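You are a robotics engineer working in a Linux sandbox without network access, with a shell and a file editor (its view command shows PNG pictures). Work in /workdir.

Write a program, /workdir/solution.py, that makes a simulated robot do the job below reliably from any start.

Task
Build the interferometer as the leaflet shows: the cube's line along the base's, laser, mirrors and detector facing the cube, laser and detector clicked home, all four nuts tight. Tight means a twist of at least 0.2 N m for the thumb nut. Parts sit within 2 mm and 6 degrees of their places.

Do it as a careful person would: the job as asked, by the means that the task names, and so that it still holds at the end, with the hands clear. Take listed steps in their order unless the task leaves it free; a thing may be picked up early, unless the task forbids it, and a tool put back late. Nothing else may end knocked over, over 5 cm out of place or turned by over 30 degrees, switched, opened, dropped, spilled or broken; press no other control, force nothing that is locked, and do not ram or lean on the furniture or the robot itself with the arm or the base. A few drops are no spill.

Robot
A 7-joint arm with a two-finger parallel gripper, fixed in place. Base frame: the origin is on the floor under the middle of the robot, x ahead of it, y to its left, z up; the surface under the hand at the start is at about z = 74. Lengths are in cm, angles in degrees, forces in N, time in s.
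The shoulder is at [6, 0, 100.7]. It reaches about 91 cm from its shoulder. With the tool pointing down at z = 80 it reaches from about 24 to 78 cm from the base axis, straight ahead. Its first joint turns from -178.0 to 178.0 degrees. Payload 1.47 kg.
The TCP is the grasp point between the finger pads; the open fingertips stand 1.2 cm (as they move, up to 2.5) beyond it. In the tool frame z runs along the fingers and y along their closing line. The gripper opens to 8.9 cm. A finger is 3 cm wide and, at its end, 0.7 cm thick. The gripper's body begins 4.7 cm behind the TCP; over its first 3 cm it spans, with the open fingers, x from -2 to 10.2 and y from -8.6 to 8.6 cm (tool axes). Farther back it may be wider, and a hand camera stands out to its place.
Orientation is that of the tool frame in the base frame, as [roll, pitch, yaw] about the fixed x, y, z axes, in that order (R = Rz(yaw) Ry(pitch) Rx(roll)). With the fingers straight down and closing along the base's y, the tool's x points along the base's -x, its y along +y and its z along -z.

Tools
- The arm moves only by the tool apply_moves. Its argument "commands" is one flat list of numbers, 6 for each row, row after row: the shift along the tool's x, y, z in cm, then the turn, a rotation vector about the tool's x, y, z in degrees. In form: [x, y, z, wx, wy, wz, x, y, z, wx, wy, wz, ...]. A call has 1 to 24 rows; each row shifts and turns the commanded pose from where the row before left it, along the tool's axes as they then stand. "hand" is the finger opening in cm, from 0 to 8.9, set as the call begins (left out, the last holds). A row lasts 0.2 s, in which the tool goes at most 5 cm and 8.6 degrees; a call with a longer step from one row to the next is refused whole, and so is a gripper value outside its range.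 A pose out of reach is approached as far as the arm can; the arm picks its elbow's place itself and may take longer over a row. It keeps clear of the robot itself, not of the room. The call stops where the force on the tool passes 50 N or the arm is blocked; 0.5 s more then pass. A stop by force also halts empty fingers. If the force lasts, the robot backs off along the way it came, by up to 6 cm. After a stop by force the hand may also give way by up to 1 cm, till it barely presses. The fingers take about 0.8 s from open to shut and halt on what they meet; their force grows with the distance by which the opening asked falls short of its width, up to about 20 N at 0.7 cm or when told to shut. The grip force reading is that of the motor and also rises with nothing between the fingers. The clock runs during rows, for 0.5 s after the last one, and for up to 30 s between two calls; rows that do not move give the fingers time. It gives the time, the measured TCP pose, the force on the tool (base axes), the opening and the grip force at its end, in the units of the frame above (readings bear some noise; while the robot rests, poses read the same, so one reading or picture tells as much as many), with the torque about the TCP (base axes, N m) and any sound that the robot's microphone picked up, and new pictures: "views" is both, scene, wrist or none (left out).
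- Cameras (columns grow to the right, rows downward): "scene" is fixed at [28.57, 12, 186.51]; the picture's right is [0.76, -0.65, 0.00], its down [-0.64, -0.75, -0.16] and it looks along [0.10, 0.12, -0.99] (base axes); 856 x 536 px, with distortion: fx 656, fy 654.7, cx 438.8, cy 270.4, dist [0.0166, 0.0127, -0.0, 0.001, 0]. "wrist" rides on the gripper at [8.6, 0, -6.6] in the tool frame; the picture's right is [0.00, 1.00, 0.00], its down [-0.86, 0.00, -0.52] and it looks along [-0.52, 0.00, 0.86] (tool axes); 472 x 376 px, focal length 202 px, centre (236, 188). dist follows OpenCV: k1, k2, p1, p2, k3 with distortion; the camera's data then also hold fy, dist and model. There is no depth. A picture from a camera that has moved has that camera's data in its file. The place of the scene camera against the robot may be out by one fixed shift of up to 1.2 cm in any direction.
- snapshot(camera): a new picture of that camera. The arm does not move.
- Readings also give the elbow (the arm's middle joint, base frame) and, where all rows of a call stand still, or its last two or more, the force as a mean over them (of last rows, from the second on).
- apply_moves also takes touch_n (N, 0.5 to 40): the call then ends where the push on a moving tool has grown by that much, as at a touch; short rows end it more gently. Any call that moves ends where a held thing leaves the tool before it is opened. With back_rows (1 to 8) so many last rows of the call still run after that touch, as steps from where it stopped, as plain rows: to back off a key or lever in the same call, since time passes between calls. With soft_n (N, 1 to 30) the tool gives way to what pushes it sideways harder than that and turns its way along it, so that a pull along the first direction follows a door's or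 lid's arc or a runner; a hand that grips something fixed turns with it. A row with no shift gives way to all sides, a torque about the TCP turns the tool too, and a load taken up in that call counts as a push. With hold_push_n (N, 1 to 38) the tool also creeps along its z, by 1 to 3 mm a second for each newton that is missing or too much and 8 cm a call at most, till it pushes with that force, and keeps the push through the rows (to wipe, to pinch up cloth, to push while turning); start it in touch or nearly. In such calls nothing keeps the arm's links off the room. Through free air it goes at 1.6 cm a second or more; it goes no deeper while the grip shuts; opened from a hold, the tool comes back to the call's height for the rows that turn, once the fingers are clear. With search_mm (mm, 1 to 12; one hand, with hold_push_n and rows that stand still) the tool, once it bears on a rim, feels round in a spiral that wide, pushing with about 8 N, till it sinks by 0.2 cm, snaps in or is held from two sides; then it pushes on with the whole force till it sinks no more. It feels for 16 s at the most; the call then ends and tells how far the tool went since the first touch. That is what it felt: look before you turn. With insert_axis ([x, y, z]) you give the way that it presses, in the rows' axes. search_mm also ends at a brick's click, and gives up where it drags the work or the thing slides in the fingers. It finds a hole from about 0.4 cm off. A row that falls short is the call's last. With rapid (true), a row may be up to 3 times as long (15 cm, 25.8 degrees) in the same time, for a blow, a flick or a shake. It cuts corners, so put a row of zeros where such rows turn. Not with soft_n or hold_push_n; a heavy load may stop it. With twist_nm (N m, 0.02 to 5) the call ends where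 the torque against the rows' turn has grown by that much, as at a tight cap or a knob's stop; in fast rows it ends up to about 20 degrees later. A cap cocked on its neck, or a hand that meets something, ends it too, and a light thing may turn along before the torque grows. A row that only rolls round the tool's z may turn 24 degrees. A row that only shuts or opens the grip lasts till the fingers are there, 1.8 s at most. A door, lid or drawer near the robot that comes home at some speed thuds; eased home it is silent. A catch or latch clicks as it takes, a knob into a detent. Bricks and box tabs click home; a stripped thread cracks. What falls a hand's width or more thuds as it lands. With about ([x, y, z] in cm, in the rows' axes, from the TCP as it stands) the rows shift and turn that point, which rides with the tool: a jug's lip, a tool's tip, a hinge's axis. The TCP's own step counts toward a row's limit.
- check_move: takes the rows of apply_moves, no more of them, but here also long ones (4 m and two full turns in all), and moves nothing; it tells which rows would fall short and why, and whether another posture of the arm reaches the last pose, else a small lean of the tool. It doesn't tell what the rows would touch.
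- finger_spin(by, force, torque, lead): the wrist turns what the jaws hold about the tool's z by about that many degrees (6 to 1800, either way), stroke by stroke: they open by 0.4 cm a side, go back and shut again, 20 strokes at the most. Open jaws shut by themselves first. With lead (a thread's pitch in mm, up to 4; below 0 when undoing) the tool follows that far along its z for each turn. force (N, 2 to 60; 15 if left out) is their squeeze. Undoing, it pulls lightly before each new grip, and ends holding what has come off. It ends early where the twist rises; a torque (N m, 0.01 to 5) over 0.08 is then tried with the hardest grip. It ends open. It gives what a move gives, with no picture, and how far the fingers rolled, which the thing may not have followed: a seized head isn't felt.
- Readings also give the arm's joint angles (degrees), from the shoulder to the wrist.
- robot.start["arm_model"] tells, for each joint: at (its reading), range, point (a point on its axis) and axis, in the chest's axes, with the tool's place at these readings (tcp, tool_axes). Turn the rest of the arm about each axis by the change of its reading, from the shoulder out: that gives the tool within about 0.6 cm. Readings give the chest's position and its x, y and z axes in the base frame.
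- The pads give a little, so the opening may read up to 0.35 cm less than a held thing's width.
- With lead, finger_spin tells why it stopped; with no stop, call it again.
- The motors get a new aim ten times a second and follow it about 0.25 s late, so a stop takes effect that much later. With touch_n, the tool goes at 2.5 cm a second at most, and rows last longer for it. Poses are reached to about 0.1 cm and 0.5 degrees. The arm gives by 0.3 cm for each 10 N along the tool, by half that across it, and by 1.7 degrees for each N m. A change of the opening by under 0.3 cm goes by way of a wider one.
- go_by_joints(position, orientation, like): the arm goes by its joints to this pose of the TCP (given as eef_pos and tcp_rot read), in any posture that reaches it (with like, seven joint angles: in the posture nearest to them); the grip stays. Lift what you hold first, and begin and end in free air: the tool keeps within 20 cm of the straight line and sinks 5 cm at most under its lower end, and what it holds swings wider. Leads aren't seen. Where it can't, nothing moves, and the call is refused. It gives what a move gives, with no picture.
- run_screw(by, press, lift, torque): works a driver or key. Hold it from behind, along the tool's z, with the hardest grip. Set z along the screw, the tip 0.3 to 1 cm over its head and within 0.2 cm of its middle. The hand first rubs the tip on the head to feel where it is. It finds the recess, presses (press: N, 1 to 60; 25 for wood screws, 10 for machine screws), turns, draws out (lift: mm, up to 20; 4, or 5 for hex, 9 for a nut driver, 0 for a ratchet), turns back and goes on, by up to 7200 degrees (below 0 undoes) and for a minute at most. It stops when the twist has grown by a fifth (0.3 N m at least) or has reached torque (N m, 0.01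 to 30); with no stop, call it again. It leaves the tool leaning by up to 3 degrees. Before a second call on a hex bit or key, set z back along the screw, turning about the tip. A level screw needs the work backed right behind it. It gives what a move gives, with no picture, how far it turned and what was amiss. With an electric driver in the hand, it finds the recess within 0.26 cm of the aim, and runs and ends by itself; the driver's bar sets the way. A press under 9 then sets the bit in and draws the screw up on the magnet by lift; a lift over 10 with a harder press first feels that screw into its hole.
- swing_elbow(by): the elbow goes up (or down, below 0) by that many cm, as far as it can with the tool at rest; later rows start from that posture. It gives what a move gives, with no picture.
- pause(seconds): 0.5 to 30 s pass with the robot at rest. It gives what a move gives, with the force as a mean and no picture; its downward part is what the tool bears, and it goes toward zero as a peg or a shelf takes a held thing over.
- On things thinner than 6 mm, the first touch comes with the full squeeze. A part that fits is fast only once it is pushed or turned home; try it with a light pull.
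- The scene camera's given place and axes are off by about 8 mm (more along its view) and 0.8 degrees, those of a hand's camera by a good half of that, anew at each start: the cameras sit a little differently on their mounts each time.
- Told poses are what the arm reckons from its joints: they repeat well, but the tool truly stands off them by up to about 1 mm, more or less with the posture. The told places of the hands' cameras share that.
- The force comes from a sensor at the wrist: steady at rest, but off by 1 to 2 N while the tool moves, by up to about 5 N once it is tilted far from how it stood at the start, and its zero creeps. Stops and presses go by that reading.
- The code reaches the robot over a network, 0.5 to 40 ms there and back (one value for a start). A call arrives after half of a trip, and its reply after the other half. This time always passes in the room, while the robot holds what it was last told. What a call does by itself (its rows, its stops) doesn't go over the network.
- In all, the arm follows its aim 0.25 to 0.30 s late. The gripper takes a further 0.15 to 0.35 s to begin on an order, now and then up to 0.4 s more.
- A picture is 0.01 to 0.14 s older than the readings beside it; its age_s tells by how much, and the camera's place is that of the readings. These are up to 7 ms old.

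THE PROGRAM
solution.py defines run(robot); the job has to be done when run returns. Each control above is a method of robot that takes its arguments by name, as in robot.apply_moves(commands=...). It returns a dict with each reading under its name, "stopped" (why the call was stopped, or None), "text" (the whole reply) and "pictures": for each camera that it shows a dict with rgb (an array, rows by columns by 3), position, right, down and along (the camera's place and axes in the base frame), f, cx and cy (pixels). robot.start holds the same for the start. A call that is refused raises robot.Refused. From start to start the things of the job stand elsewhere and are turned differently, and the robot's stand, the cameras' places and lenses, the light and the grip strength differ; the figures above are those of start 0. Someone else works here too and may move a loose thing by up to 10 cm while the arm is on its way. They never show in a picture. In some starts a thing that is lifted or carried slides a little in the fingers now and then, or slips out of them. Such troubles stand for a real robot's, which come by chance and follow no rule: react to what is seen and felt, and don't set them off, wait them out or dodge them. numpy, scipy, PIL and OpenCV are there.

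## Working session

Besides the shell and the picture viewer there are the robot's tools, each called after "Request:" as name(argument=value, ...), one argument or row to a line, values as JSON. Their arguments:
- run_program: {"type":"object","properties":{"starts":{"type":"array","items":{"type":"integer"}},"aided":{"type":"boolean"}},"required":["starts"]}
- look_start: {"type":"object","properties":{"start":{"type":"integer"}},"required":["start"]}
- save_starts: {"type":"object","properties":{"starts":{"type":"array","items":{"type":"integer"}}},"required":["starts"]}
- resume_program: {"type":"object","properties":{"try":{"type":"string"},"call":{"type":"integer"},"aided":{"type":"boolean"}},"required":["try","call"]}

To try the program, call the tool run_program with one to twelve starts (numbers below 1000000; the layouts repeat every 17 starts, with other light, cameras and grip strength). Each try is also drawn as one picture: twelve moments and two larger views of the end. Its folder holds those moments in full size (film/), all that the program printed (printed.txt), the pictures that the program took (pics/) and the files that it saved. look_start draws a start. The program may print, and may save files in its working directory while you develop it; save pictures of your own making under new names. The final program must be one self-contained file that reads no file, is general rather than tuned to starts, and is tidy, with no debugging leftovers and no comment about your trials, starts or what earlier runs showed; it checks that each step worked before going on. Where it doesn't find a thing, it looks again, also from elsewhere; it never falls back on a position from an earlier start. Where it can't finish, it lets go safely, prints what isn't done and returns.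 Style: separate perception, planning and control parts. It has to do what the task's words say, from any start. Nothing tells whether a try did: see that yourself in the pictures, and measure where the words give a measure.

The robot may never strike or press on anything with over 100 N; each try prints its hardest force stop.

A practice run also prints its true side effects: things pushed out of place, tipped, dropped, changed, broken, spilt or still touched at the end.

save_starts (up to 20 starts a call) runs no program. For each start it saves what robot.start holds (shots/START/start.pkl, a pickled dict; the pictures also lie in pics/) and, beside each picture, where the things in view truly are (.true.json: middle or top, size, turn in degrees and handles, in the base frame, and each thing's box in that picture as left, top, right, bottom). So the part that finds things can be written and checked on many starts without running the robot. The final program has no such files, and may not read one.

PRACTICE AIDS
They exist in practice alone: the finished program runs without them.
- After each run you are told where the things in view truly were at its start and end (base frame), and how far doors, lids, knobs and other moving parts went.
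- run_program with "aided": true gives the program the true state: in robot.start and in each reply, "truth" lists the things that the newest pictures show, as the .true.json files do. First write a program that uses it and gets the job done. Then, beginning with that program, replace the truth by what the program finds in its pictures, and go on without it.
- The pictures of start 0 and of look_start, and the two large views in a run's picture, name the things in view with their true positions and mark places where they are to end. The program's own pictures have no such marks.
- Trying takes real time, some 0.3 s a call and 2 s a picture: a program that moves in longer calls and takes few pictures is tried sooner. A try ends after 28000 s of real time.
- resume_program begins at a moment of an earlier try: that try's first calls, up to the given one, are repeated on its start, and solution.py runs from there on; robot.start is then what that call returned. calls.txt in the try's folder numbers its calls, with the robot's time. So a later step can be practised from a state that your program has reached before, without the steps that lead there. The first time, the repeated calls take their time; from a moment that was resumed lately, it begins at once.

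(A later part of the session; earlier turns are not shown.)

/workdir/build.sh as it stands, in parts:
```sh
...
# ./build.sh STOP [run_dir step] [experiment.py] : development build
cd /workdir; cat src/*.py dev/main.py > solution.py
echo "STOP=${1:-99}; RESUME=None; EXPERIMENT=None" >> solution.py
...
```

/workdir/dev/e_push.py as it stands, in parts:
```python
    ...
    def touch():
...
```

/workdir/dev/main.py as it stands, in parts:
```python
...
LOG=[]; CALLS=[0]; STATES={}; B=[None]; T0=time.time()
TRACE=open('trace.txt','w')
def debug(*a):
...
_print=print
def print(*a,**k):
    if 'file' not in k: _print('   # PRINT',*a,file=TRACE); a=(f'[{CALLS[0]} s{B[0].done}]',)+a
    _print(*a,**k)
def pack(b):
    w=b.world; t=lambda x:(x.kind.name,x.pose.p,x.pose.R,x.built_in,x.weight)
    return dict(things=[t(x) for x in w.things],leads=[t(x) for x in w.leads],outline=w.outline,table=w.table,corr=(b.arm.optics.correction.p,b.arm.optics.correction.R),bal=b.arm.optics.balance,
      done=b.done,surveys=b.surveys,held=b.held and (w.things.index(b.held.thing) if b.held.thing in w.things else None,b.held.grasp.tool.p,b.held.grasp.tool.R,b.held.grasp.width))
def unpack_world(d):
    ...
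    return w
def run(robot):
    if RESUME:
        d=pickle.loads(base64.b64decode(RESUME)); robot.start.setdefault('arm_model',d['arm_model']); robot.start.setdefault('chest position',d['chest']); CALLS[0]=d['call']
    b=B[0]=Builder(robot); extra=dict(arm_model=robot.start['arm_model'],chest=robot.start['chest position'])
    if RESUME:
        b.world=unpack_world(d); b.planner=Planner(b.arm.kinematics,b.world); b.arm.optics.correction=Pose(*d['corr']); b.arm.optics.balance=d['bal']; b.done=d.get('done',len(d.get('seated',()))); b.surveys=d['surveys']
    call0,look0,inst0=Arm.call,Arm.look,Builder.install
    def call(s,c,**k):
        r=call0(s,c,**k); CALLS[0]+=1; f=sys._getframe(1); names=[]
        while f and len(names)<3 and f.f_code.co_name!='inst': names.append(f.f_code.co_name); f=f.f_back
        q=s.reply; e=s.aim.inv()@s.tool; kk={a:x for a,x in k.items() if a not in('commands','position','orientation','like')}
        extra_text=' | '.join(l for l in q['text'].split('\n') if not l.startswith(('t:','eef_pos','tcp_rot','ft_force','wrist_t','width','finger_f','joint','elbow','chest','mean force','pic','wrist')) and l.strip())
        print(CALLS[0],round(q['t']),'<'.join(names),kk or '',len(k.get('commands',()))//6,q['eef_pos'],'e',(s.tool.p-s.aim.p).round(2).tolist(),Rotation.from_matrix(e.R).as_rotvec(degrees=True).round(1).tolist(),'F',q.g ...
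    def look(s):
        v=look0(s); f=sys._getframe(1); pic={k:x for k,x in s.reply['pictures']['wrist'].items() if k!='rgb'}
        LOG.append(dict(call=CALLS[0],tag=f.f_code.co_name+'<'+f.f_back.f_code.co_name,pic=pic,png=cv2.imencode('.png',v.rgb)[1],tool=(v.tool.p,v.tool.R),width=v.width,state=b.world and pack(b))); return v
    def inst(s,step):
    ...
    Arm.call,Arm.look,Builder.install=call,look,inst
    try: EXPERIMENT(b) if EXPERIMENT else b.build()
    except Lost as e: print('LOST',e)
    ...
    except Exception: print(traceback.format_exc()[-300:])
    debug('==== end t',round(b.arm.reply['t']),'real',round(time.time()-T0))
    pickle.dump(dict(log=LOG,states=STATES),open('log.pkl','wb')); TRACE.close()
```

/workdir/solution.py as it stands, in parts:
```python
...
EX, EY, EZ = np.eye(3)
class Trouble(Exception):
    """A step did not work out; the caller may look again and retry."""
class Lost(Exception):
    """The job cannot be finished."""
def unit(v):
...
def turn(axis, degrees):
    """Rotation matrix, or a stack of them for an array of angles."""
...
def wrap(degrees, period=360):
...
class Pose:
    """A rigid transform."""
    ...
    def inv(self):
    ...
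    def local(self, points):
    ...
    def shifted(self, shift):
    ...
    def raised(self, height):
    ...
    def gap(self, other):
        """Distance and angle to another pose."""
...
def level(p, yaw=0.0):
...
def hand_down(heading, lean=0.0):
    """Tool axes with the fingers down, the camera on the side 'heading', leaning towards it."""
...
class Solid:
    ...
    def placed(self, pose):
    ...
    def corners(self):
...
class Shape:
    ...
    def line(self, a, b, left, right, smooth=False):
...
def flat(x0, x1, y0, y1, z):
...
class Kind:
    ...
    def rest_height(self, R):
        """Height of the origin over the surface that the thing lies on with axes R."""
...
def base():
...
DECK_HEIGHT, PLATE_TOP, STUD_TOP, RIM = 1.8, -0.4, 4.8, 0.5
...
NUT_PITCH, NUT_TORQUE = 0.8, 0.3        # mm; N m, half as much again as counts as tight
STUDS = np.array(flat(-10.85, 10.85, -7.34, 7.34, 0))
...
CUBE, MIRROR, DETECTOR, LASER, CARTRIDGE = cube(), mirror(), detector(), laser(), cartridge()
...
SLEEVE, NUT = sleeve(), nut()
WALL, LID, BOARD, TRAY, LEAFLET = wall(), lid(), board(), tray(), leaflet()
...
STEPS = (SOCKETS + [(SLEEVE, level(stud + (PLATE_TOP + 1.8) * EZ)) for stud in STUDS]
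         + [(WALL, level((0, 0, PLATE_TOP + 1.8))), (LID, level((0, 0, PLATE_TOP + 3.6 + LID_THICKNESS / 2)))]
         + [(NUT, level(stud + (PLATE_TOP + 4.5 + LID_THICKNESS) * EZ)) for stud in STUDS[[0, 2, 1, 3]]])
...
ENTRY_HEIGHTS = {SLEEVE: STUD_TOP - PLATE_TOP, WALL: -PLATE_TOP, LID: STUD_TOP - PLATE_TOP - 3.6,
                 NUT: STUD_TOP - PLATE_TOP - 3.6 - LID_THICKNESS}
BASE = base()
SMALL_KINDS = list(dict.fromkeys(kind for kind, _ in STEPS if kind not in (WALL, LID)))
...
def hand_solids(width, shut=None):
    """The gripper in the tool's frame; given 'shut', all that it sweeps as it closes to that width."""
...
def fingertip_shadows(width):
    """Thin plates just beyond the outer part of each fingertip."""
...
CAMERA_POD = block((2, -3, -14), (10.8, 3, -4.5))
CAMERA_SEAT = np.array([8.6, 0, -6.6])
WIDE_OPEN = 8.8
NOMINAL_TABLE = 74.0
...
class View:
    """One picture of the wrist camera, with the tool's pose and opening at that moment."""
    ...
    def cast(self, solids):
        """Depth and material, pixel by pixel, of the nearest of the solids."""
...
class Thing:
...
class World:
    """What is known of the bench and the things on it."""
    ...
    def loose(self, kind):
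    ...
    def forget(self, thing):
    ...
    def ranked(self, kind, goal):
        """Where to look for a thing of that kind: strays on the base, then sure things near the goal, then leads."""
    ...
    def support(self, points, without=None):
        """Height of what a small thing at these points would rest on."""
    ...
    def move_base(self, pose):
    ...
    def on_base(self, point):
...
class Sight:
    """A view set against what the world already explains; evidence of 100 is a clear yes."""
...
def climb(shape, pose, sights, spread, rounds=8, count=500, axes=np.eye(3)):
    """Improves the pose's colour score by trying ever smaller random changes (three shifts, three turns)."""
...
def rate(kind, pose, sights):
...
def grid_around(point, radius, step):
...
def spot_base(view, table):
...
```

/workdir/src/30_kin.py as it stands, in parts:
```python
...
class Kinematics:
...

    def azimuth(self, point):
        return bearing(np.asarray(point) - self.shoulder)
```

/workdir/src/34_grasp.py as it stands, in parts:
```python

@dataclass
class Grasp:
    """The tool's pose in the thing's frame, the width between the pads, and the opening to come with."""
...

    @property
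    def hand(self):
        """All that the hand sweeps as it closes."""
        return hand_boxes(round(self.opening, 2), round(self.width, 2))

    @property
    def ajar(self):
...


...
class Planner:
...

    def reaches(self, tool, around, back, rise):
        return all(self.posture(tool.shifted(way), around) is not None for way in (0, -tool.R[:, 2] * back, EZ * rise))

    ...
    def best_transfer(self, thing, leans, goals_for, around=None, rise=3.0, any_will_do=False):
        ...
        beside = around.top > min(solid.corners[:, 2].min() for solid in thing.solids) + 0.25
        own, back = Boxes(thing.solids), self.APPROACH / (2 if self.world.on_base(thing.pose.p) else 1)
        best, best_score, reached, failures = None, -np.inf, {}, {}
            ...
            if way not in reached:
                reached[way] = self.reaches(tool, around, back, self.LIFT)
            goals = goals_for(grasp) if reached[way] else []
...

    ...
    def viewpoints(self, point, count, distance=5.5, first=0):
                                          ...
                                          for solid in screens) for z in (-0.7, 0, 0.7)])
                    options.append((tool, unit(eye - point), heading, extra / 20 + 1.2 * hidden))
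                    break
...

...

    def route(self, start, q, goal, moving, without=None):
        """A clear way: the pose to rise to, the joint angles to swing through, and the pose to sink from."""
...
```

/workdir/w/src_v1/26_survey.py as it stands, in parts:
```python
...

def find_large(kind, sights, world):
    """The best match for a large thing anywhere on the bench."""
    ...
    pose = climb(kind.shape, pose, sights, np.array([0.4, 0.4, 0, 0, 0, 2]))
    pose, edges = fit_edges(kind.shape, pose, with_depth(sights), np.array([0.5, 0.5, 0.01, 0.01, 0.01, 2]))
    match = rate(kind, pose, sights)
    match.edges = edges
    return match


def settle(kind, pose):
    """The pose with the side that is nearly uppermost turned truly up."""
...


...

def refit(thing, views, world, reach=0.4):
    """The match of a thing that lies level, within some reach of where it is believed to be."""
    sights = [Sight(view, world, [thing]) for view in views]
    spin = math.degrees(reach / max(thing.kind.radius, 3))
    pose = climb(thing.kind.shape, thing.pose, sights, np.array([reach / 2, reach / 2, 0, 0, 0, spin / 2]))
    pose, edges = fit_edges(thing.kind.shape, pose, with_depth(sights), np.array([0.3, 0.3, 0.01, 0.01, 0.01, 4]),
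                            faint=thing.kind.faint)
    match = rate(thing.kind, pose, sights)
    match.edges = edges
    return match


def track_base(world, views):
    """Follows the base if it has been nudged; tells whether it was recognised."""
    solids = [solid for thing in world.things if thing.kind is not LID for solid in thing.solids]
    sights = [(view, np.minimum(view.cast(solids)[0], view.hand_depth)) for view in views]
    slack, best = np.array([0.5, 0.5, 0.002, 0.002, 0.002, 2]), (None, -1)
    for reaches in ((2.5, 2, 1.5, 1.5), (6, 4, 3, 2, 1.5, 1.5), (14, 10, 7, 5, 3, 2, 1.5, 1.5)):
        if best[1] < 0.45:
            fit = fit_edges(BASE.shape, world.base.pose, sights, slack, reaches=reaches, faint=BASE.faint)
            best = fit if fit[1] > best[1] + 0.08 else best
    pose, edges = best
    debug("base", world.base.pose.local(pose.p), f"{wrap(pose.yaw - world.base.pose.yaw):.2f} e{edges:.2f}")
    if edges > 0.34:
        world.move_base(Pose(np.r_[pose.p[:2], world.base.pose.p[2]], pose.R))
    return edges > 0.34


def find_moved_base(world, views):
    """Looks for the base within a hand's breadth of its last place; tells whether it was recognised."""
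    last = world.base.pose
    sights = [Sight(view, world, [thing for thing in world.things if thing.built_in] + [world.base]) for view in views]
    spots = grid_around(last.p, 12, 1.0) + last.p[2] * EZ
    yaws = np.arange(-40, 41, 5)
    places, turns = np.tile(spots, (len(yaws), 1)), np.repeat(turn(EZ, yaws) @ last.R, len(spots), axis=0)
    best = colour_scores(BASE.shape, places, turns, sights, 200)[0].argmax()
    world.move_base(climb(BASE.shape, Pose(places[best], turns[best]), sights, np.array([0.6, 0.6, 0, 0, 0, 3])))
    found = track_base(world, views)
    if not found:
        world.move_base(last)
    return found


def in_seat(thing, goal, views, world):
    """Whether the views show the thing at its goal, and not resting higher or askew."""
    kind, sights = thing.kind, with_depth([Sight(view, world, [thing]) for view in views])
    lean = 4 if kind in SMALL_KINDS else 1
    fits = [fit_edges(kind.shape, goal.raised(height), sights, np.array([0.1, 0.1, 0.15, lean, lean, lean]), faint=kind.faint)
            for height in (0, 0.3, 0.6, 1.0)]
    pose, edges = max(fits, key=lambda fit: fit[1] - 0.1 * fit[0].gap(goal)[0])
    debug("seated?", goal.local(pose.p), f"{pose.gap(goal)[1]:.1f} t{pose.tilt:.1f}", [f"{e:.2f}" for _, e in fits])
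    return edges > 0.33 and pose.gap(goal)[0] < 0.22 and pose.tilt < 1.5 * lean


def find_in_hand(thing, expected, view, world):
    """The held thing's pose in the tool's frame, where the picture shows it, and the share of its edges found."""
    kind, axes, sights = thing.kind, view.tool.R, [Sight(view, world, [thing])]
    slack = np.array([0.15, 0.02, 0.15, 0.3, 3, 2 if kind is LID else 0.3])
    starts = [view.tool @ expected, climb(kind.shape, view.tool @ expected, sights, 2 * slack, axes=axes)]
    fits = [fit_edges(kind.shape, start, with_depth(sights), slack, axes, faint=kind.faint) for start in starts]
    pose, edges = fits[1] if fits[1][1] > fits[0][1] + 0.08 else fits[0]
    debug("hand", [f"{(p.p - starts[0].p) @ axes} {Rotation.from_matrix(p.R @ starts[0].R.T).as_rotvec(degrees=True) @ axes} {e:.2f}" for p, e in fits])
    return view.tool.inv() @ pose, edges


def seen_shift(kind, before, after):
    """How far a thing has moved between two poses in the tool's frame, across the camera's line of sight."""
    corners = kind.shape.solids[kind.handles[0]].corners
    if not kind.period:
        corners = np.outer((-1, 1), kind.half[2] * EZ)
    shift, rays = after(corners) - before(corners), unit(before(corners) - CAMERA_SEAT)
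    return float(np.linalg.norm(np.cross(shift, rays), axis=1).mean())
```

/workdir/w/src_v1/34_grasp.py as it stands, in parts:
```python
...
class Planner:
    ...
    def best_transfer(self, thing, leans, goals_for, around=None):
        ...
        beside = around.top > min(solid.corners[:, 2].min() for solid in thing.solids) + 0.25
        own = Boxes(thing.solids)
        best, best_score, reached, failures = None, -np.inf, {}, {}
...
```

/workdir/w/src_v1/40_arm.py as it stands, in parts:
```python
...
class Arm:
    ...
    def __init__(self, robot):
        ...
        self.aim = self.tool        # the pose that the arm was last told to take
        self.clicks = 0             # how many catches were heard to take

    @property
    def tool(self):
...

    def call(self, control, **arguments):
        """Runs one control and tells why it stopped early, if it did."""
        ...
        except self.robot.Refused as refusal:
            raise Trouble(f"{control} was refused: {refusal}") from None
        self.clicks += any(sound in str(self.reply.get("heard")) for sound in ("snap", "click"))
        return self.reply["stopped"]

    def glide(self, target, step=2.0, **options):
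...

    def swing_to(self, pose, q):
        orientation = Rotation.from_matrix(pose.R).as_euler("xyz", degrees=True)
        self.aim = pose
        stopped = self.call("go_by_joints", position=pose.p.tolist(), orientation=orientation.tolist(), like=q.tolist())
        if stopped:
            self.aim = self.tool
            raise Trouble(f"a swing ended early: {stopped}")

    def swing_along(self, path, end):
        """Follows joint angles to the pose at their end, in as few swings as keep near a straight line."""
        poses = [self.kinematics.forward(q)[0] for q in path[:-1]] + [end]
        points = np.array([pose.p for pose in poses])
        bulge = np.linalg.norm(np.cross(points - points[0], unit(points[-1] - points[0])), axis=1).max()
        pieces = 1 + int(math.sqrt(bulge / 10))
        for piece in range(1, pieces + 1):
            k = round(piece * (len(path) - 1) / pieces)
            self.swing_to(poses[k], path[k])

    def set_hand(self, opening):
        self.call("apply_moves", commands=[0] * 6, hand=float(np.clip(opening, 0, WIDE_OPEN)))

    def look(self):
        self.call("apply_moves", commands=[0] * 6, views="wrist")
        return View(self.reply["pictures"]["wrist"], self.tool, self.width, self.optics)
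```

```bash
cd /workdir && PYTHONPATH=w python3 - <<'E'
from ed import *
p='src/26_survey.py'
cut(p,'def refit(','def find_moved_base','''def refit(thing, views, world, reach=0.4):
    """The match of a thing that lies as it did, within some reach of where it is believed to be."""
    sights = [Sight(view, world, [thing]) for view in views]
    spin = math.degrees(reach / max(thing.kind.radius, 3))
    pose = climb(thing.kind.shape, thing.pose, sights, np.array([reach / 2, reach / 2, 0, 0, 0, spin / 2]))
    return edge_match(thing.kind, pose, sights, np.array([0.3, 0.3, 0.01, 0.01, 0.01, 4]))


def examine_large(thing, views, world):
    """The match of the wall or the lid; if it is not where it was, of where it has got to, level or not."""
    kind, best = thing.kind, refit(thing, views, world, 1.0)
    if best.edges < 0.5:
        sights = [Sight(view, world, [thing]) for view in views]
        spots = grid_around(thing.pose.p, 13, 1.0)
        poses = [match.pose for lift in (0, 2) for match in search(kind, spots + (world.table + lift) * EZ, sights, 1.0, 8, 2, 100)]
        for pose in poses:
            level_fit = edge_match(kind, pose.raised(world.table + kind.rest_height(pose.R) - pose.p[2]), sights,
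                                   np.array([0.5, 0.5, 0.01, 0.01, 0.01, 4]))
            pose = climb(kind.shape, pose, sights, np.array([0.8, 0.8, 0.8, 6, 6, 4]), rounds=16)
            free_fit = edge_match(kind, pose, sights, np.array([0.5, 0.5, 0.5, 5, 5, 4]), reaches=(6, 4, 3, 2, 1.5, 1.5))
            debug("large options", f"{best.edges:.2f} {level_fit.edges:.2f} {free_fit.edges:.2f} t{free_fit.pose.tilt:.0f}")
            for match, handicap in ((level_fit, 0.02), (free_fit, 0.08)):
                if match.quality > 0.25 and match.edges > best.edges + handicap:
                    best = match
    return best


def track_base(world, views):
    """Follows the base if it has been nudged, and evens out small differences; tells whether it was recognised."""
    solids = [solid for thing in world.things if thing.kind is not LID for solid in thing.solids]
    sights = [(view, np.minimum(view.cast(solids)[0], view.hand_depth)) for view in views]
    last, slack, best = world.base.pose, np.array([0.5, 0.5, 0.002, 0.002, 0.002, 2]), (None, -1)
    for reaches in ((2.5, 2, 1.5, 1.5), (6, 4, 3, 2, 1.5, 1.5), (14, 10, 7, 5, 3, 2, 1.5, 1.5)):
        if best[1] < 0.45:
            fit = fit_edges(BASE.shape, last, sights, slack, reaches=reaches, faint=BASE.faint)
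            best = fit if fit[1] > best[1] + 0.08 else best
    pose, edges = best
    debug("base", last.local(pose.p), f"{wrap(pose.yaw - last.yaw):.2f} e{edges:.2f}")
    if edges > 0.34:
        moved = edges > 0.45 and np.linalg.norm(pose(STUDS) - last(STUDS), axis=1).max() > 0.45
        share = 1 if moved else len(views) / (len(views) + 2.5)
        world.move_base(level(last.p + share * (pose.p - last.p) * (1, 1, 0), last.yaw + share * wrap(pose.yaw - last.yaw)))
    return edges > 0.34


''')
cut(p,'''    pose, edges = fit_edges(kind.shape, pose, with_depth(sights), np.array([0.5, 0.5, 0.01''','def settle','''    return edge_match(kind, pose, sights, np.array([0.5, 0.5, 0.01, 0.01, 0.01, 2]))


''')
sub(p,'''def find_large(''','''def edge_match(kind, pose, sights, slack, **options):
    """The match that fitting the edges leads to."""
    pose, edges = fit_edges(kind.shape, pose, with_depth(sights), slack, faint=kind.faint, **options)
    return replace(rate(kind, pose, sights), edges=edges)


def find_large(''')
sub(p,'''    match = rate(kind, pose, sights)
    match.edges = edges
    return match
''','''    return replace(rate(kind, pose, sights), edges=edges)
''')
cut(p,'def in_seat(','def seen_shift','''def in_seat(thing, goal, views, world):
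    """Whether the views show the thing at its goal, and not resting higher or askew."""
    kind, sights = thing.kind, with_depth([Sight(view, world, [thing]) for view in views])
    lean = 4 if kind in SMALL_KINDS else 1.5
    fits = [fit_edges(kind.shape, goal.raised(height), sights, np.array([0.1, 0.1, 0.15, lean, lean, lean]), faint=kind.faint)
            for height in (0, 0.3, 0.6, 1.0)]
    pose, edges = max(fits, key=lambda fit: fit[1] - 0.1 * fit[0].gap(goal)[0])
    points = np.zeros((1, 3)) if kind in SMALL_KINDS else flat(-9, 9, -7.5, 7.5, 0)
    proud = (pose(points) - goal(points))[:, 2].max()
    debug("seated?", goal.local(pose.p), f"{pose.gap(goal)[1]:.1f} t{pose.tilt:.1f} proud {proud:.2f}", [f"{e:.2f}" for _, e in fits])
    return edges > 0.33 and proud < 0.23 and apart(pose.p, goal.p) < 0.33 and pose.tilt < 6


def find_in_hand(thing, expected, view, world):
    """The held thing's pose in the tool's frame, where the picture shows it, and the share of its edges found."""
    kind, axes, sights = thing.kind, view.tool.R, [Sight(view, world, [thing])]
    slack = np.array([0.15, 0.02, 0.15, 0.3, 3, 2 if kind is LID else 0.3])
    start = view.tool @ expected
    other = climb(kind.shape, start, sights, 2 * slack, axes=axes) if kind in SMALL_KINDS else start.raised(-0.35)
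    fits = [fit_edges(kind.shape, pose, with_depth(sights), slack, axes, faint=kind.faint) for pose in (start, other)]
    pose, edges = fits[1] if fits[1][1] > fits[0][1] + 0.08 else fits[0]
    debug("hand", [f"{(p.p - start.p) @ axes} {Rotation.from_matrix(p.R @ start.R.T).as_rotvec(degrees=True) @ axes} {e:.2f}" for p, e in fits])
    return view.tool.inv() @ pose, edges


def sunk_in_hand(thing, seen, view, world):
    """How far the held thing has slid straight down from where it was seen in the tool's frame."""
    start, sights = view.tool @ seen, with_depth([Sight(view, world, [thing])])
    fits = [fit_edges(thing.kind.shape, start.raised(-depth), sights, np.array([0.01, 0.01, 0.3, 0.05, 0.05, 0.05]),
                      reaches=(2, 1.5, 1.5)) for depth in (0, 0.3, 0.6, 1.0)]
    pose, edges = max(fits, key=lambda fit: fit[1] - 0.15 * fit[0].gap(start)[0])
    return start.p[2] - pose.p[2] if edges > 0.35 else 0.0


''')
p='src/34_grasp.py'
sub(p,'''own, back = Boxes(thing.solids), self.APPROACH / (2 if self.world.on_base(thing.pose.p) else 1)''','own = Boxes(thing.solids)')
sub(p,'self.reaches(tool, around, back, self.LIFT)','self.reaches(tool, around, self.approach(thing), self.LIFT)')
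sub(p,'''    def reaches(self, tool''','''    def approach(self, thing):
        """From how far the fingers come at a thing; less on the base, whose far side is hard to reach."""
        return self.APPROACH * (0.6 if self.world.on_base(thing.pose.p) else 1)

    def reaches(self, tool''')
cut(p,'    def route(self',None,'''    def route(self, start, q, goal, leaving, moving, without=None):
        """A clear way: the pose to rise to, the joint angles to swing through, and the pose to sink from.

        moving are the hand and its load on the way, leaving all that they sweep as the fingers are set for it.
        """
        around, covered = obstacles(self.world, without), self.blanketed(without)
        for height in (0, 8, 10, 12, 14, 17, 21, 26, 32):
            (risen, first), (sunk, last) = self.above(start, height, q, around), self.above(goal, height, None, around)
            if risen and sunk and covered.clearance(leaving, risen) > 0.5:
                path = np.linspace(first, last, 2 + int(np.abs(last - first).max() / 3))
                if all(covered.clearance(moving, self.kinematics.forward(joints)[0]) > 0.9
                       and around.clearance(self.links(joints)) > 0.4 for joints in path):
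                    return risen, path, sunk
        raise Trouble("no clear way for the arm")
''')
p='src/40_arm.py'
sub(p,'''        self.clicks = 0             # how many catches were heard to take
''','''        self.clicks = 0             # how many catches were heard to take
        self.held = None            # the transfer under way
''')
sub(p,'''    def call(self, control''','''    @property
    def holding(self):
        """Whether the fingers still have the thing between them."""
        return self.held is not None and self.width > 0.4 * self.held.grasp.width

    def call(self, control''')
sub(p,'raise Trouble(f"{control} was refused','raise Refusal(f"{control} was refused')
sub(p,'''        return self.reply["stopped"]
''','''        return self.reply["stopped"] or ("the pose is out of reach" if "out of reach" in self.reply["text"] else None)
''')
cut(p,'    def swing_to(','    def set_hand','''    def swing_to(self, pose, q):
        orientation = Rotation.from_matrix(pose.R).as_euler("xyz", degrees=True)
        stopped = self.call("go_by_joints", position=pose.p.tolist(), orientation=orientation.tolist(), like=q.tolist())
        self.aim = self.tool if stopped else pose
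        if stopped:
            raise Trouble(f"a swing ended early: {stopped}")

    def swing_along(self, path, end):
        """Follows joint angles to the pose at their end, in swings short enough to keep near a straight line."""
        poses = [self.kinematics.forward(q)[0] for q in path[:-1]] + [end]
        points, last = np.array([pose.p for pose in poses]), len(path) - 1
        here, there = 0, last
        while here < last:
            arc = points[here:there + 1]
            bulge = np.linalg.norm(np.cross(arc - arc[0], unit(arc[-1] - arc[0])), axis=1).max()
            sag = min(arc[0, 2], arc[-1, 2]) - arc[:, 2].min()
            if bulge < 10 and sag < 3.5 and np.abs(path[there] - path[here])[:6].max() < 50:
                try:
                    self.swing_to(poses[there], path[there])
                    here = there
                except Refusal:
                    if there - here == 1:
                        self.move(poses[there])
                        here = there
            there = last if here == there else (here + there + 1) // 2

''')
open('/workdir/src/45_pilot.py','w').write('''

class Pilot:
    """Takes the hand about over the bench, and to places to look from."""

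    def __init__(self, arm, planner):
        self.arm, self.planner = arm, planner

    def travel(self, goal, opening=None):
        """Takes the tool, with what it holds, over everything to the pose; empty fingers are set to the opening."""
        arm, held = self.arm, self.arm.held
        load = [CAMERA_POD] + (Thing(held.thing.kind, held.grasp.tool.inv()).solids if held else [])
        width = opening or arm.width
        leaving = Boxes(hand_solids(max(width, arm.width), min(width, arm.width)) + load)
        risen, path, sunk = self.planner.route(arm.tool, arm.joints, goal, leaving, Boxes(hand_solids(width) + load),
                                               held and held.thing)
        if arm.tool.gap(risen)[0] > 0.2:
            arm.move(risen)
        if abs(width - arm.width) > 0.15:
            arm.set_hand(width)
        arm.swing_along(path, sunk)
        if sunk.gap(goal)[0] > 0.05:
            arm.move(goal, 1.5, touch_n=10)

    def back_off(self):
        """Draws the fingers back along their length, slowly at first."""
        start = self.arm.aim
        way = -start.R[:, 2] * Planner.APPROACH
        self.arm.move(start.shifted(way / 2), 0.5)
        self.arm.glide(start.shifted(way))

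    def look_from(self, tools):
        """Pictures from those of the tool's poses that the arm gets to."""
        views = []
        for tool in tools:
            try:
                self.travel(tool, WIDE_OPEN)
                views.append(self.arm.look())
            except Trouble as trouble:
                self.planner.mishaps.append(tool)
                print(f"Skipping a view: {trouble}.")
        if not views:
            raise Trouble("no picture could be taken")
        return views

    def look_down(self, eyes):
        """Pictures from high over everything, with the camera as near these points as the arm reaches."""
        kinematics = self.arm.kinematics
        found = [kinematics.camera_at(eye, hand_down(kinematics.azimuth(eye), -25)) for eye in eyes]
        return self.look_from([tool for tool, _ in found if tool])

    def look_round(self, point, count=3, distance=5.5, first=0):
        """Close pictures of a point from different sides."""
        tools = self.planner.viewpoints(point, count, distance, first)
        if self.arm.tool.gap(tools[-1])[1] < self.arm.tool.gap(tools[0])[1]:
            tools.reverse()
        return self.look_from(tools)


CALIBRATION_VIEWS = [(0, 2, 20, -25), (0, 13, 15, 18), (80, 7, 17, 0), (155, 7, 17, 0),
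                     (90, 0, 19, -30), (-80, 13, 15, 18), (-155, 7, 17, 0), (-90, 0, 19, -30)]


def find_base(arm):
    """Finds the base and, from its dots, the camera's true seat and the bench's height."""
    kinematics = arm.kinematics

    def look(eye, heading, lean):
        tool, q = kinematics.camera_at(eye, hand_down(heading, lean))
        try:
            if tool:
                arm.swing_to(tool, q)
                return arm.look()
        except Trouble as trouble:
            print(f"Skipping a view: {trouble}.")
        return None

    view = View(arm.reply["pictures"]["wrist"], arm.tool, arm.width, arm.optics)
    for azimuth in (20, -20, 60, -60, 0, 40, -40, None):
        likeness, pose = spot_base(view, NOMINAL_TABLE) if view else (0, None)
        if likeness > 0.45:
            views = [look(pose.p + turn(EZ, heading) @ (back, 0, height), heading, lean)
                     for side, back, height, lean in CALIBRATION_VIEWS for heading in [kinematics.azimuth(pose.p) + side]]
            views = [view for view in views if view]
            try:
                world = World(calibrate(views, pose, arm.optics))
                arm.optics.balance = white_balance(views, world.base.pose)
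                track_base(world, views)
                return world
            except Trouble as trouble:
                print(f"Looking further for the base: {trouble}.")
        if azimuth is not None:
            view = look(kinematics.shoulder * (1, 1, 0) + turn(EZ, azimuth) @ (55, 0, NOMINAL_TABLE + 38), azimuth, -25)
    raise Lost("the base was not found")


class Scout:
    """Finds things, and looks whether they sit right."""

    SURVEYS = [[(45, 10), (42, -12), (24, -12), (25, 10), (6, -12), (0, 10), (-12, -12), (-25, 10), (-30, -12),
                (-48, -12), (-45, 10)],
               [(52, -14), (50, 6), (36, 22), (33, -3), (33, -18), (15, -18), (14, 6), (-3, -18), (-14, 6),
                (-21, -18), (-39, -18), (-35, 0), (-36, 22), (-52, 4), (-54, -14)]]

    def __init__(self, pilot, world):
        self.pilot, self.world = pilot, world
        self.surveys = 0

    def survey(self):
        """Looks over the whole bench, from other places than the last time, and maps it anew."""
        world, height = self.world, 25 - 3 * (self.surveys % 3)
        views = self.pilot.look_down([world.base.pose((x, y, height)) for x, y in self.SURVEYS[self.surveys % 2]])
        if not self.surveys:
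            world.outline = bench_outline(views, world)
        self.surveys += 1
        map_bench(world, views)

    def check_base(self, views):
        """Makes sure of where the base stands, with further pictures from above if these do not show it."""
        world = self.world
        if not track_base(world, views):
            views = self.pilot.look_down(world.base.pose([(-9, -9, 27), (0, 2, 27), (9, -9, 27)]))
            if not (track_base(world, views) or find_moved_base(world, views)):
                raise Trouble("the base was not recognised")

    def inspect(self, lead):
        """Looks closely at the place of a lead; returns the thing of that kind which is there, if any."""
        world, kind = self.world, lead.kind
        point = np.r_[lead.pose.p[:2], world.support(lead.pose.p, lead) + 1.3]
        try:
            views = self.pilot.look_round(point, 3, 5.5 if kind in SMALL_KINDS else 14 if kind is WALL else 10)
        except Trouble:
            world.forget(lead)
            raise
        if kind in SMALL_KINDS:
            identify(world, views, point, 6.5, exact=True)
            near = [thing for thing in world.loose(kind) if apart(thing.pose.p, point) < 3]
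            return max(near, key=lambda thing: thing.weight, default=None)
        match = examine_large(lead, views, world)
        debug("large", kind.name, lead.pose.local(match.pose.p), f"q{match.quality:.2f} e{match.edges:.2f} t{match.pose.tilt:.1f}")
        if match.quality < 0.25 or match.edges < 0.25:
            world.forget(lead)
            return None
        far, lead.pose = apart(match.pose.p, point) > 4, match.pose
        return self.inspect(lead) if far else lead

    def search_round(self, point):
        """A wider look round a place where a thing was lost."""
        point = np.r_[point[:2], self.world.table + 1.3]
        identify(self.world, self.pilot.look_round(point, 3, 14), point, 14)

    def locate(self, kind, seat):
        """A thing of that kind, just seen from close by."""
        world = self.world
        for _ in range(3):
            for _ in range(8):
                leads = world.ranked(kind, (world.base.pose @ seat).p)
                if not leads:
                    break
                believed = leads[0] in world.things
                thing = self.inspect(leads[0])
                if thing:
                    return thing
                if believed and kind in SMALL_KINDS:
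                    self.search_round(leads[0].pose.p)
            print(f"The {kind.name} is not where it was thought to be; looking over the bench again.")
            self.survey()
        raise Lost(f"the {kind.name} was not found")

    def is_seated(self, thing, seat):
        """Looks whether a thing sits in its seat, from more sides before it says no."""
        world, views = self.world, []
        for first in (0, 120):
            views += self.pilot.look_round((world.base.pose @ seat).p, 2, 5.5 if thing.kind in SMALL_KINDS else 12, first)
            self.check_base(views)
            goal = nearest_twin(thing.kind, world.base.pose @ seat, thing.pose)
            if in_seat(thing, goal, views, world):
                thing.pose, thing.built_in = goal, True
                return True
        return False
''')
sub('src/30_kin.py','''    def azimuth(self''','''    def camera_at(self, eye, R):
        """A tool pose with these axes that has the camera as near the point as the arm reaches, and its joint angles."""
        outward = unit((eye - self.shoulder) * (1, 1, 0)) * np.sign(apart(eye, self.shoulder) - 50)
        for back in range(0, 24, 2):
            tool = Pose(eye - back * outward - R @ CAMERA_SEAT, R)
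            q = self.posture(tool)
            if q is not None:
                return tool, q
        return None, None

    def azimuth(self''')
p='src/34_grasp.py'
sub(p,'''@dataclass
class Transfer:''','''def nearest_twin(kind, pose, like):
    return min(twins(kind, pose), key=lambda twin: twin.gap(like)[1])


@dataclass
class Transfer:''')
sub(p,'extra / 20 + 1.2 * hidden))','extra / 20 + 1.2 * hidden + self.distrust(tool)))')
open('/workdir/src/50_build.py','w').write('''

class Handler:
    """Picks things up, carries them, and sets them down or in."""

    def __init__(self, pilot, world):
        self.pilot, self.arm, self.planner, self.world = pilot, pilot.arm, pilot.planner, world

    def pick(self, transfer):
        """Takes hold of the thing, after a last look that it still lies there."""
        arm, world, thing, grasp = self.arm, self.world, transfer.thing, transfer.grasp
        tool = thing.pose @ grasp.tool
        self.pilot.travel(tool.shifted(-tool.R[:, 2] * self.planner.approach(thing)), grasp.opening)
        match = refit(thing, [arm.look()], world)
        debug("last look", match.pose.p - thing.pose.p, f"{match.pose.gap(thing.pose)[1]:.1f} q{match.quality:.2f} e{match.edges:.2f}")
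        if match.edges < 0.2 or match.quality + match.edges < 0.4 or match.pose.gap(thing.pose)[0] > 0.35:
            raise Trouble(f"the {thing.kind.name} is no longer where it was")
        if arm.glide(tool, 0.5, touch_n=5):
            world.bumps += [solid.placed(arm.tool) for solid in fingertip_shadows(grasp.opening)]
            self.pilot.back_off()
            raise Trouble(f"the fingers met something on their way to the {thing.kind.name}")
        arm.set_hand(0)
        debug("closed", arm.width, grasp.width, arm.reply["finger_force"], arm.reply["ft_force"])
        if abs(arm.width + 0.05 - grasp.width) > min(0.35, grasp.width / 2):
            arm.set_hand(max(grasp.opening, arm.width + 0.5))
            self.pilot.back_off()
            raise Trouble(f"the fingers did not close on the {thing.kind.name} as they should")
        world.bumps, arm.held = [], transfer
        transfer.seen = find_in_hand(thing, grasp.tool.inv(), arm.look(), world)[0]

    def lift(self):
        """Lifts the held thing straight off where it lay, gently in case it is caught."""
        held = self.arm.held
        height = HOVER_HEIGHTS[held.thing.kind] if self.world.on_base(held.origin.p) else Planner.LIFT
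        self.arm.move(self.arm.aim.raised(height), 0.5, touch_n=7)

    def check_hold(self):
        if not self.arm.holding:
            raise Trouble(f"the {self.arm.held.thing.kind.name} has slipped out")

    def check_grip(self):
        """Makes sure of how the thing sits in the fingers, and returns the picture of it."""
        held, view = self.arm.held, self.arm.look()
        kind = held.thing.kind
        self.check_hold()
        sunk = sunk_in_hand(held.thing, held.seen, view, self.world) if kind in SMALL_KINDS else 0
        if sunk > 0.17:
            slide = Pose(-sunk * view.tool.R[2])
            held.grasp, held.seen = replace(held.grasp, tool=held.grasp.tool @ slide.inv()), slide @ held.seen
        seen, edges = find_in_hand(held.thing, held.seen, view, self.world)
        debug("shift", f"{seen_shift(kind, held.seen, seen):.2f} e{edges:.2f} sunk {sunk:.2f}")
        if edges < 0.2 or (kind in SMALL_KINDS and seen_shift(kind, held.seen, seen) > 0.25):
            raise Trouble(f"the {kind.name} has slid in the fingers")
        if kind not in SMALL_KINDS:
            held.grasp, held.seen = replace(held.grasp, tool=seen.inv()), seen
        held.thing.pose = view.tool @ held.grasp.tool.inv()
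        return view

    def let_go(self):
        """Opens a little and draws the fingers back."""
        arm, held = self.arm, self.arm.held
        held.thing.pose, arm.held = arm.tool @ held.grasp.tool.inv(), None
        arm.set_hand(held.grasp.width + 0.7)
        arm.aim = arm.tool
        self.pilot.back_off()

    def put_down(self):
        """Carries the held thing to its goal on the bench and sets it down there, by touch."""
        arm, held = self.arm, self.arm.held
        self.pilot.travel(held.goal.raised(3) @ held.grasp.tool)
        if not arm.glide(held.goal.raised(1.1) @ held.grasp.tool, 0.4, touch_n=3):
            arm.glide(held.goal.raised(-1) @ held.grasp.tool, 0.1, touch_n=3)
        debug("put down", (arm.tool @ held.grasp.tool.inv()).p - held.goal.p, arm.reply["ft_force"], bool(arm.reply["stopped"]))
        self.check_hold()
        self.let_go()
        held.thing.pose = held.goal

    def aim(self, seat, height):
        """Holds the thing that high over its seat, by what the camera shows; returns the tool's pose when it is home."""
        arm, held, world = self.arm, self.arm.held, self.world

        def home():
            return nearest_twin(held.thing.kind, world.base.pose @ seat, held.goal) @ held.grasp.tool

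        arm.move(home().raised(height), 0.8, touch_n=8)
        if not track_base(world, [self.check_grip()]):
            raise Trouble("the base is not where it was")
        arm.move(home().raised(height), 0.8)
        return home()

    def lower_home(self, home):
        """Goes down by touch, feeling for the way in where the thing catches; returns how high it stays."""
        arm = self.arm
        for tries in range(3):
            if tries:
                arm.press(8, 3)
                debug("searched", arm.tool.p - home.p)
            if not tries or arm.tool.p[2] - home.p[2] > 0.1:
                arm.glide(arm.aim.raised(home.p[2] - arm.aim.p[2] - 0.5), 0.1, touch_n=4)
            debug("lowered", arm.tool.p - home.p, arm.reply["ft_force"])
            self.check_hold()
            if arm.tool.p[2] - home.p[2] < 0.2:
                break
        return arm.tool.p[2] - home.p[2]

    def click_home(self, clicks):
        """Pushes till the catch is heard to take; failing that, tries it with a light pull."""
        arm = self.arm
        for force in (10, 16, 24):
            if arm.clicks == clicks:
                arm.press(force)
        if arm.clicks == clicks and not arm.glide(arm.tool.raised(0.4), 0.1, touch_n=2.5):
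            raise Trouble(f"the {arm.held.thing.kind.name} did not click home")

    def tighten(self, home):
        """Sets the held nut on its thread and runs it down till it is tight."""
        arm = self.arm
        arm.glide(home.raised(-0.25), 0.1, touch_n=3)
        debug("nut lowered", arm.tool.p - home.p)
        for _ in range(2):
            if arm.tool.p[2] - home.p[2] > ENTRY_HEIGHTS[NUT] - 0.2:
                arm.press(5, 3)
                debug("nut searched", arm.tool.p - home.p)
        self.check_hold()
        if arm.tool.p[2] - home.p[2] > ENTRY_HEIGHTS[NUT] - 0.15:
            raise Trouble("the nut did not go onto its stud")
        stopped = None
        for _ in range(6):
            if not stopped and arm.tool.p[2] > home.p[2] - 0.35:
                stopped = arm.screw_down(NUT_TORQUE, NUT_PITCH)
                debug("spun", arm.tool.p - home.p, stopped)
        if not (stopped and "twist" in stopped):
            raise Trouble(f"the nut did not come tight: {stopped or 'it turns freely'}")

    def insert(self, seat):
        """Brings the held thing home in its seat."""
        held, clicks = self.arm.held, self.arm.clicks
        kind, home = held.thing.kind, held.goal @ held.grasp.tool
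        if not held.in_place:
            self.lift()
            self.pilot.travel(home.raised(HOVER_HEIGHTS[kind]))
            self.aim(seat, HOVER_HEIGHTS[kind])
            home = self.aim(seat, ENTRY_HEIGHTS[kind] + 0.5)
        if kind is NUT:
            self.tighten(home)
        elif self.lower_home(home) > (0.2 if ENTRY_HEIGHTS[kind] == RIM else 0.9):     # the others cannot topple
            raise Trouble(f"the {kind.name} did not go into its place")
        if kind in (LASER, DETECTOR):
            self.click_home(clicks)

    def note_fall(self):
        """Notes that the thing has left the fingers about here, and raises the hand off whatever lies below."""
        arm, world, thing = self.arm, self.world, self.arm.held.thing
        p, arm.held = thing.pose.p, None
        thing.pose = level(np.r_[p[:2], world.support(p, thing) + thing.kind.rest_height(np.eye(3))], thing.pose.yaw)
        thing.weight = np.inf
        arm.glide(arm.tool.raised(max(world.table + (13 if thing.kind in SMALL_KINDS else 18) - arm.tool.p[2], 1)), 1.0)

    def set_aside(self):
        """After a mishap: puts what is still held on the bench, or notes where it fell."""
        arm, held = self.arm, self.arm.held
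        arm.set_hand(0)
        arm.aim, thing = arm.tool, held.thing
        thing.pose = arm.tool @ held.grasp.tool.inv()
        if not arm.holding:
            return self.note_fall()
        low = self.world.table + 7 - min(solid.corners[:, 2].min() for solid in thing.solids)
        stopped = low > 0 and arm.glide(arm.tool.raised(low), 0.3, touch_n=7)
        if stopped and "reach" not in stopped:
            if arm.holding:
                arm.glide(arm.tool.raised(-3), 0.1, touch_n=3)
                self.let_go()
            raise Trouble(f"the {thing.kind.name} could not be lifted")
        held.goal, held.final = self.planner.parking(held), False
        return self.put_down()


class Builder:
    """Carries out the leaflet's steps."""

    def __init__(self, arm, world):
        self.arm, self.world, self.planner = arm, world, Planner(arm.kinematics, world)
        pilot = Pilot(arm, self.planner)
        self.scout, self.handler = Scout(pilot, world), Handler(pilot, world)
        self.unchecked = None       # a thing that was put in its seat but not yet looked at there
        self.done = 0

    def recover(self):
        """Frees the hand after a mishap, and looks whether the base has stayed in its place."""
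        if self.arm.held:
            self.handler.set_aside()
            self.scout.check_base(self.scout.pilot.look_round(self.world.base.pose.p, 1, 14))

    def carry_out(self, transfer, seat):
        """One pick and place; where it fails with the thing in hand or untouched, the planner is told."""
        arm, handler = self.arm, self.handler
        debug("plan", transfer.thing.kind.name, transfer.final, f"lean {180 - (transfer.thing.pose @ transfer.grasp.tool).tilt:.0f}",
              f"t{transfer.origin.tilt:.0f} w{transfer.grasp.width:.1f}/{transfer.grasp.opening:.1f} m{transfer.grasp.merit:.2f}", transfer.grasp.tool.p)
        try:
            handler.pick(transfer)
            if transfer.final:
                handler.insert(seat)
                self.unchecked = transfer.thing
                handler.let_go()
            else:
                handler.lift()
                handler.put_down()
        except Trouble:
            if arm.holding or not arm.held:
                self.planner.mishaps.append((transfer.goal if arm.held else transfer.origin) @ transfer.grasp.tool)
            raise

    def install(self, step):
        """Carries out one of the leaflet's steps, and makes sure of it."""
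        kind, seat = STEPS[step]
        self.planner.mishaps = []
        for _ in range(16):
            try:
                self.recover()
                if not self.unchecked:
                    self.carry_out(self.planner.next_transfer(self.scout.locate(kind, seat), seat), seat)
                if self.unchecked:
                    seated, self.unchecked = self.scout.is_seated(self.unchecked, seat), None
                    if seated:
                        return
                    print(f"The {kind.name} does not sit right; taking it up again.")
            except Trouble as trouble:
                print(f"Trying again: {trouble}.")
        raise Lost(f"the {kind.name} could not be built in")

    def build(self):
        if not self.scout.surveys:
            self.scout.survey()
        while self.done < len(STEPS):
            self.install(self.done)
            self.done += 1

    def stand_clear(self):
        """Sets down what is still held and raises the hand well over the bench."""
        arm = self.arm
        for _ in range(4):
            try:
                if arm.held:
                    self.handler.set_aside()
                arm.glide(self.planner.above(arm.tool, 26, arm.joints, None)[0] or arm.tool.raised(5))
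                return
            except Trouble as trouble:
                print(f"While standing clear: {trouble}.")
''')
open('/workdir/src/60_run.py','w').write('''

def run(robot):
    arm, builder = Arm(robot), None
    try:
        builder = Builder(arm, find_base(arm))
        builder.build()
        print("The interferometer is built.")
    except (Lost, Trouble) as reason:
        left = STEPS[builder.done if builder else 0:]
        print(f"Stopped: {reason}. Not built in: {', '.join(kind.name for kind, _ in left)}.")
    finally:
        if builder:
            builder.stand_clear()
''')
# harness
p='dev/main.py'
sub(p,'''    if 'file' not in k: _print('   # PRINT',*a,file=TRACE); a=(f'[{CALLS[0]} s{B[0].done}]',)+a
''','''    if 'file' not in k:
        _print('   # PRINT',*a,file=TRACE); SEEN.append(a[0])
        if SEEN.count(a[0])>2 or len(SEEN)>14 and not a[0].startswith(('LOST','Stop')): return
        a=(f'[{CALLS[0]} s{B[0] and B[0].done}]',str(a[0]).replace('Trying again: ','')[:70])+a[1:]
''')
sub(p,'LOG=[];','SEEN=[]; LOG=[];')
sub(p,'''surveys=b.surveys,held=b.held and (w.things.index(b.held.thing) if b.held.thing in w.things else None,b.held.grasp.tool.p,b.held.grasp.tool.R,b.held.grasp.width))''',
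 '''surveys=b.scout.surveys,held=h and (w.things.index(h.thing) if h.thing in w.things else None,h.grasp.tool.p,h.grasp.tool.R,h.grasp.width))''')
sub(p,'w=b.world; t=lambda x:(x.kind','w=b.world; h=b.arm.held; t=lambda x:(x.kind')
cut(p,'    b=B[0]=Builder(robot)','    call0,look0','''    arm=Arm(robot); extra=dict(arm_model=robot.start['arm_model'],chest=robot.start['chest position'])
''')
sub(p,"'w',q['width'],extra_text","'w',q['width'],'J4',round(q['joint angles'][3]),extra_text")
sub(p,"state=b.world and pack(b)","state=B[0] and pack(B[0])")
sub(p,"tag=f.f_code.co_name+'<'+f.f_back.f_code.co_name,","tag=f.f_code.co_name+'<'+f.f_back.f_code.co_name+'<'+f.f_back.f_back.f_code.co_name,")
sub(p,'''    try: EXPERIMENT(b) if''','''    if RESUME:
        b=B[0]=Builder(arm,unpack_world(d)); arm.optics.correction=Pose(*d['corr']); arm.optics.balance=d['bal']; b.done=d['done']; b.scout.surveys=d['surveys']
    else: b=B[0]=Builder(arm,find_base(arm))
    try: EXPERIMENT(b) if''')
sub(p,"debug('==== end t',","debug('==== end done',b.done,'t',")
E
cat > w/tr.sh <<'E'
#!/bin/bash
# w/tr.sh run from to [width] : trace between call numbers, without swings and looks
awk -v a=$2 -v b=$3 '/^[0-9]+ /{n=$1} n>=a&&n<=b' /workdir/runs/$1/trace.txt | grep -v 'swing_to.*J4 [0-9]* $\|look<look_from\|move<travel.*J4 [0-9]* $\|set_hand<travel' | sed "s/stopped in row \([0-9]*\): the force on the tool changed.*/TOUCH\1/; s/, 'insert_axis': \[[^]]*\]//; s/; the commanded pose is now the measured one/ ANCHOR/; s/-0\.0\([],]\)/0\1/g; s/ 0\.0\([],]\)/ 0\1/g; s/, /,/g" | cut -c1-${4:-230}
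E
./build.sh 99 && python3 -m pyflakes solution.py 2>/dev/null | head
```

```text
(no output)
```

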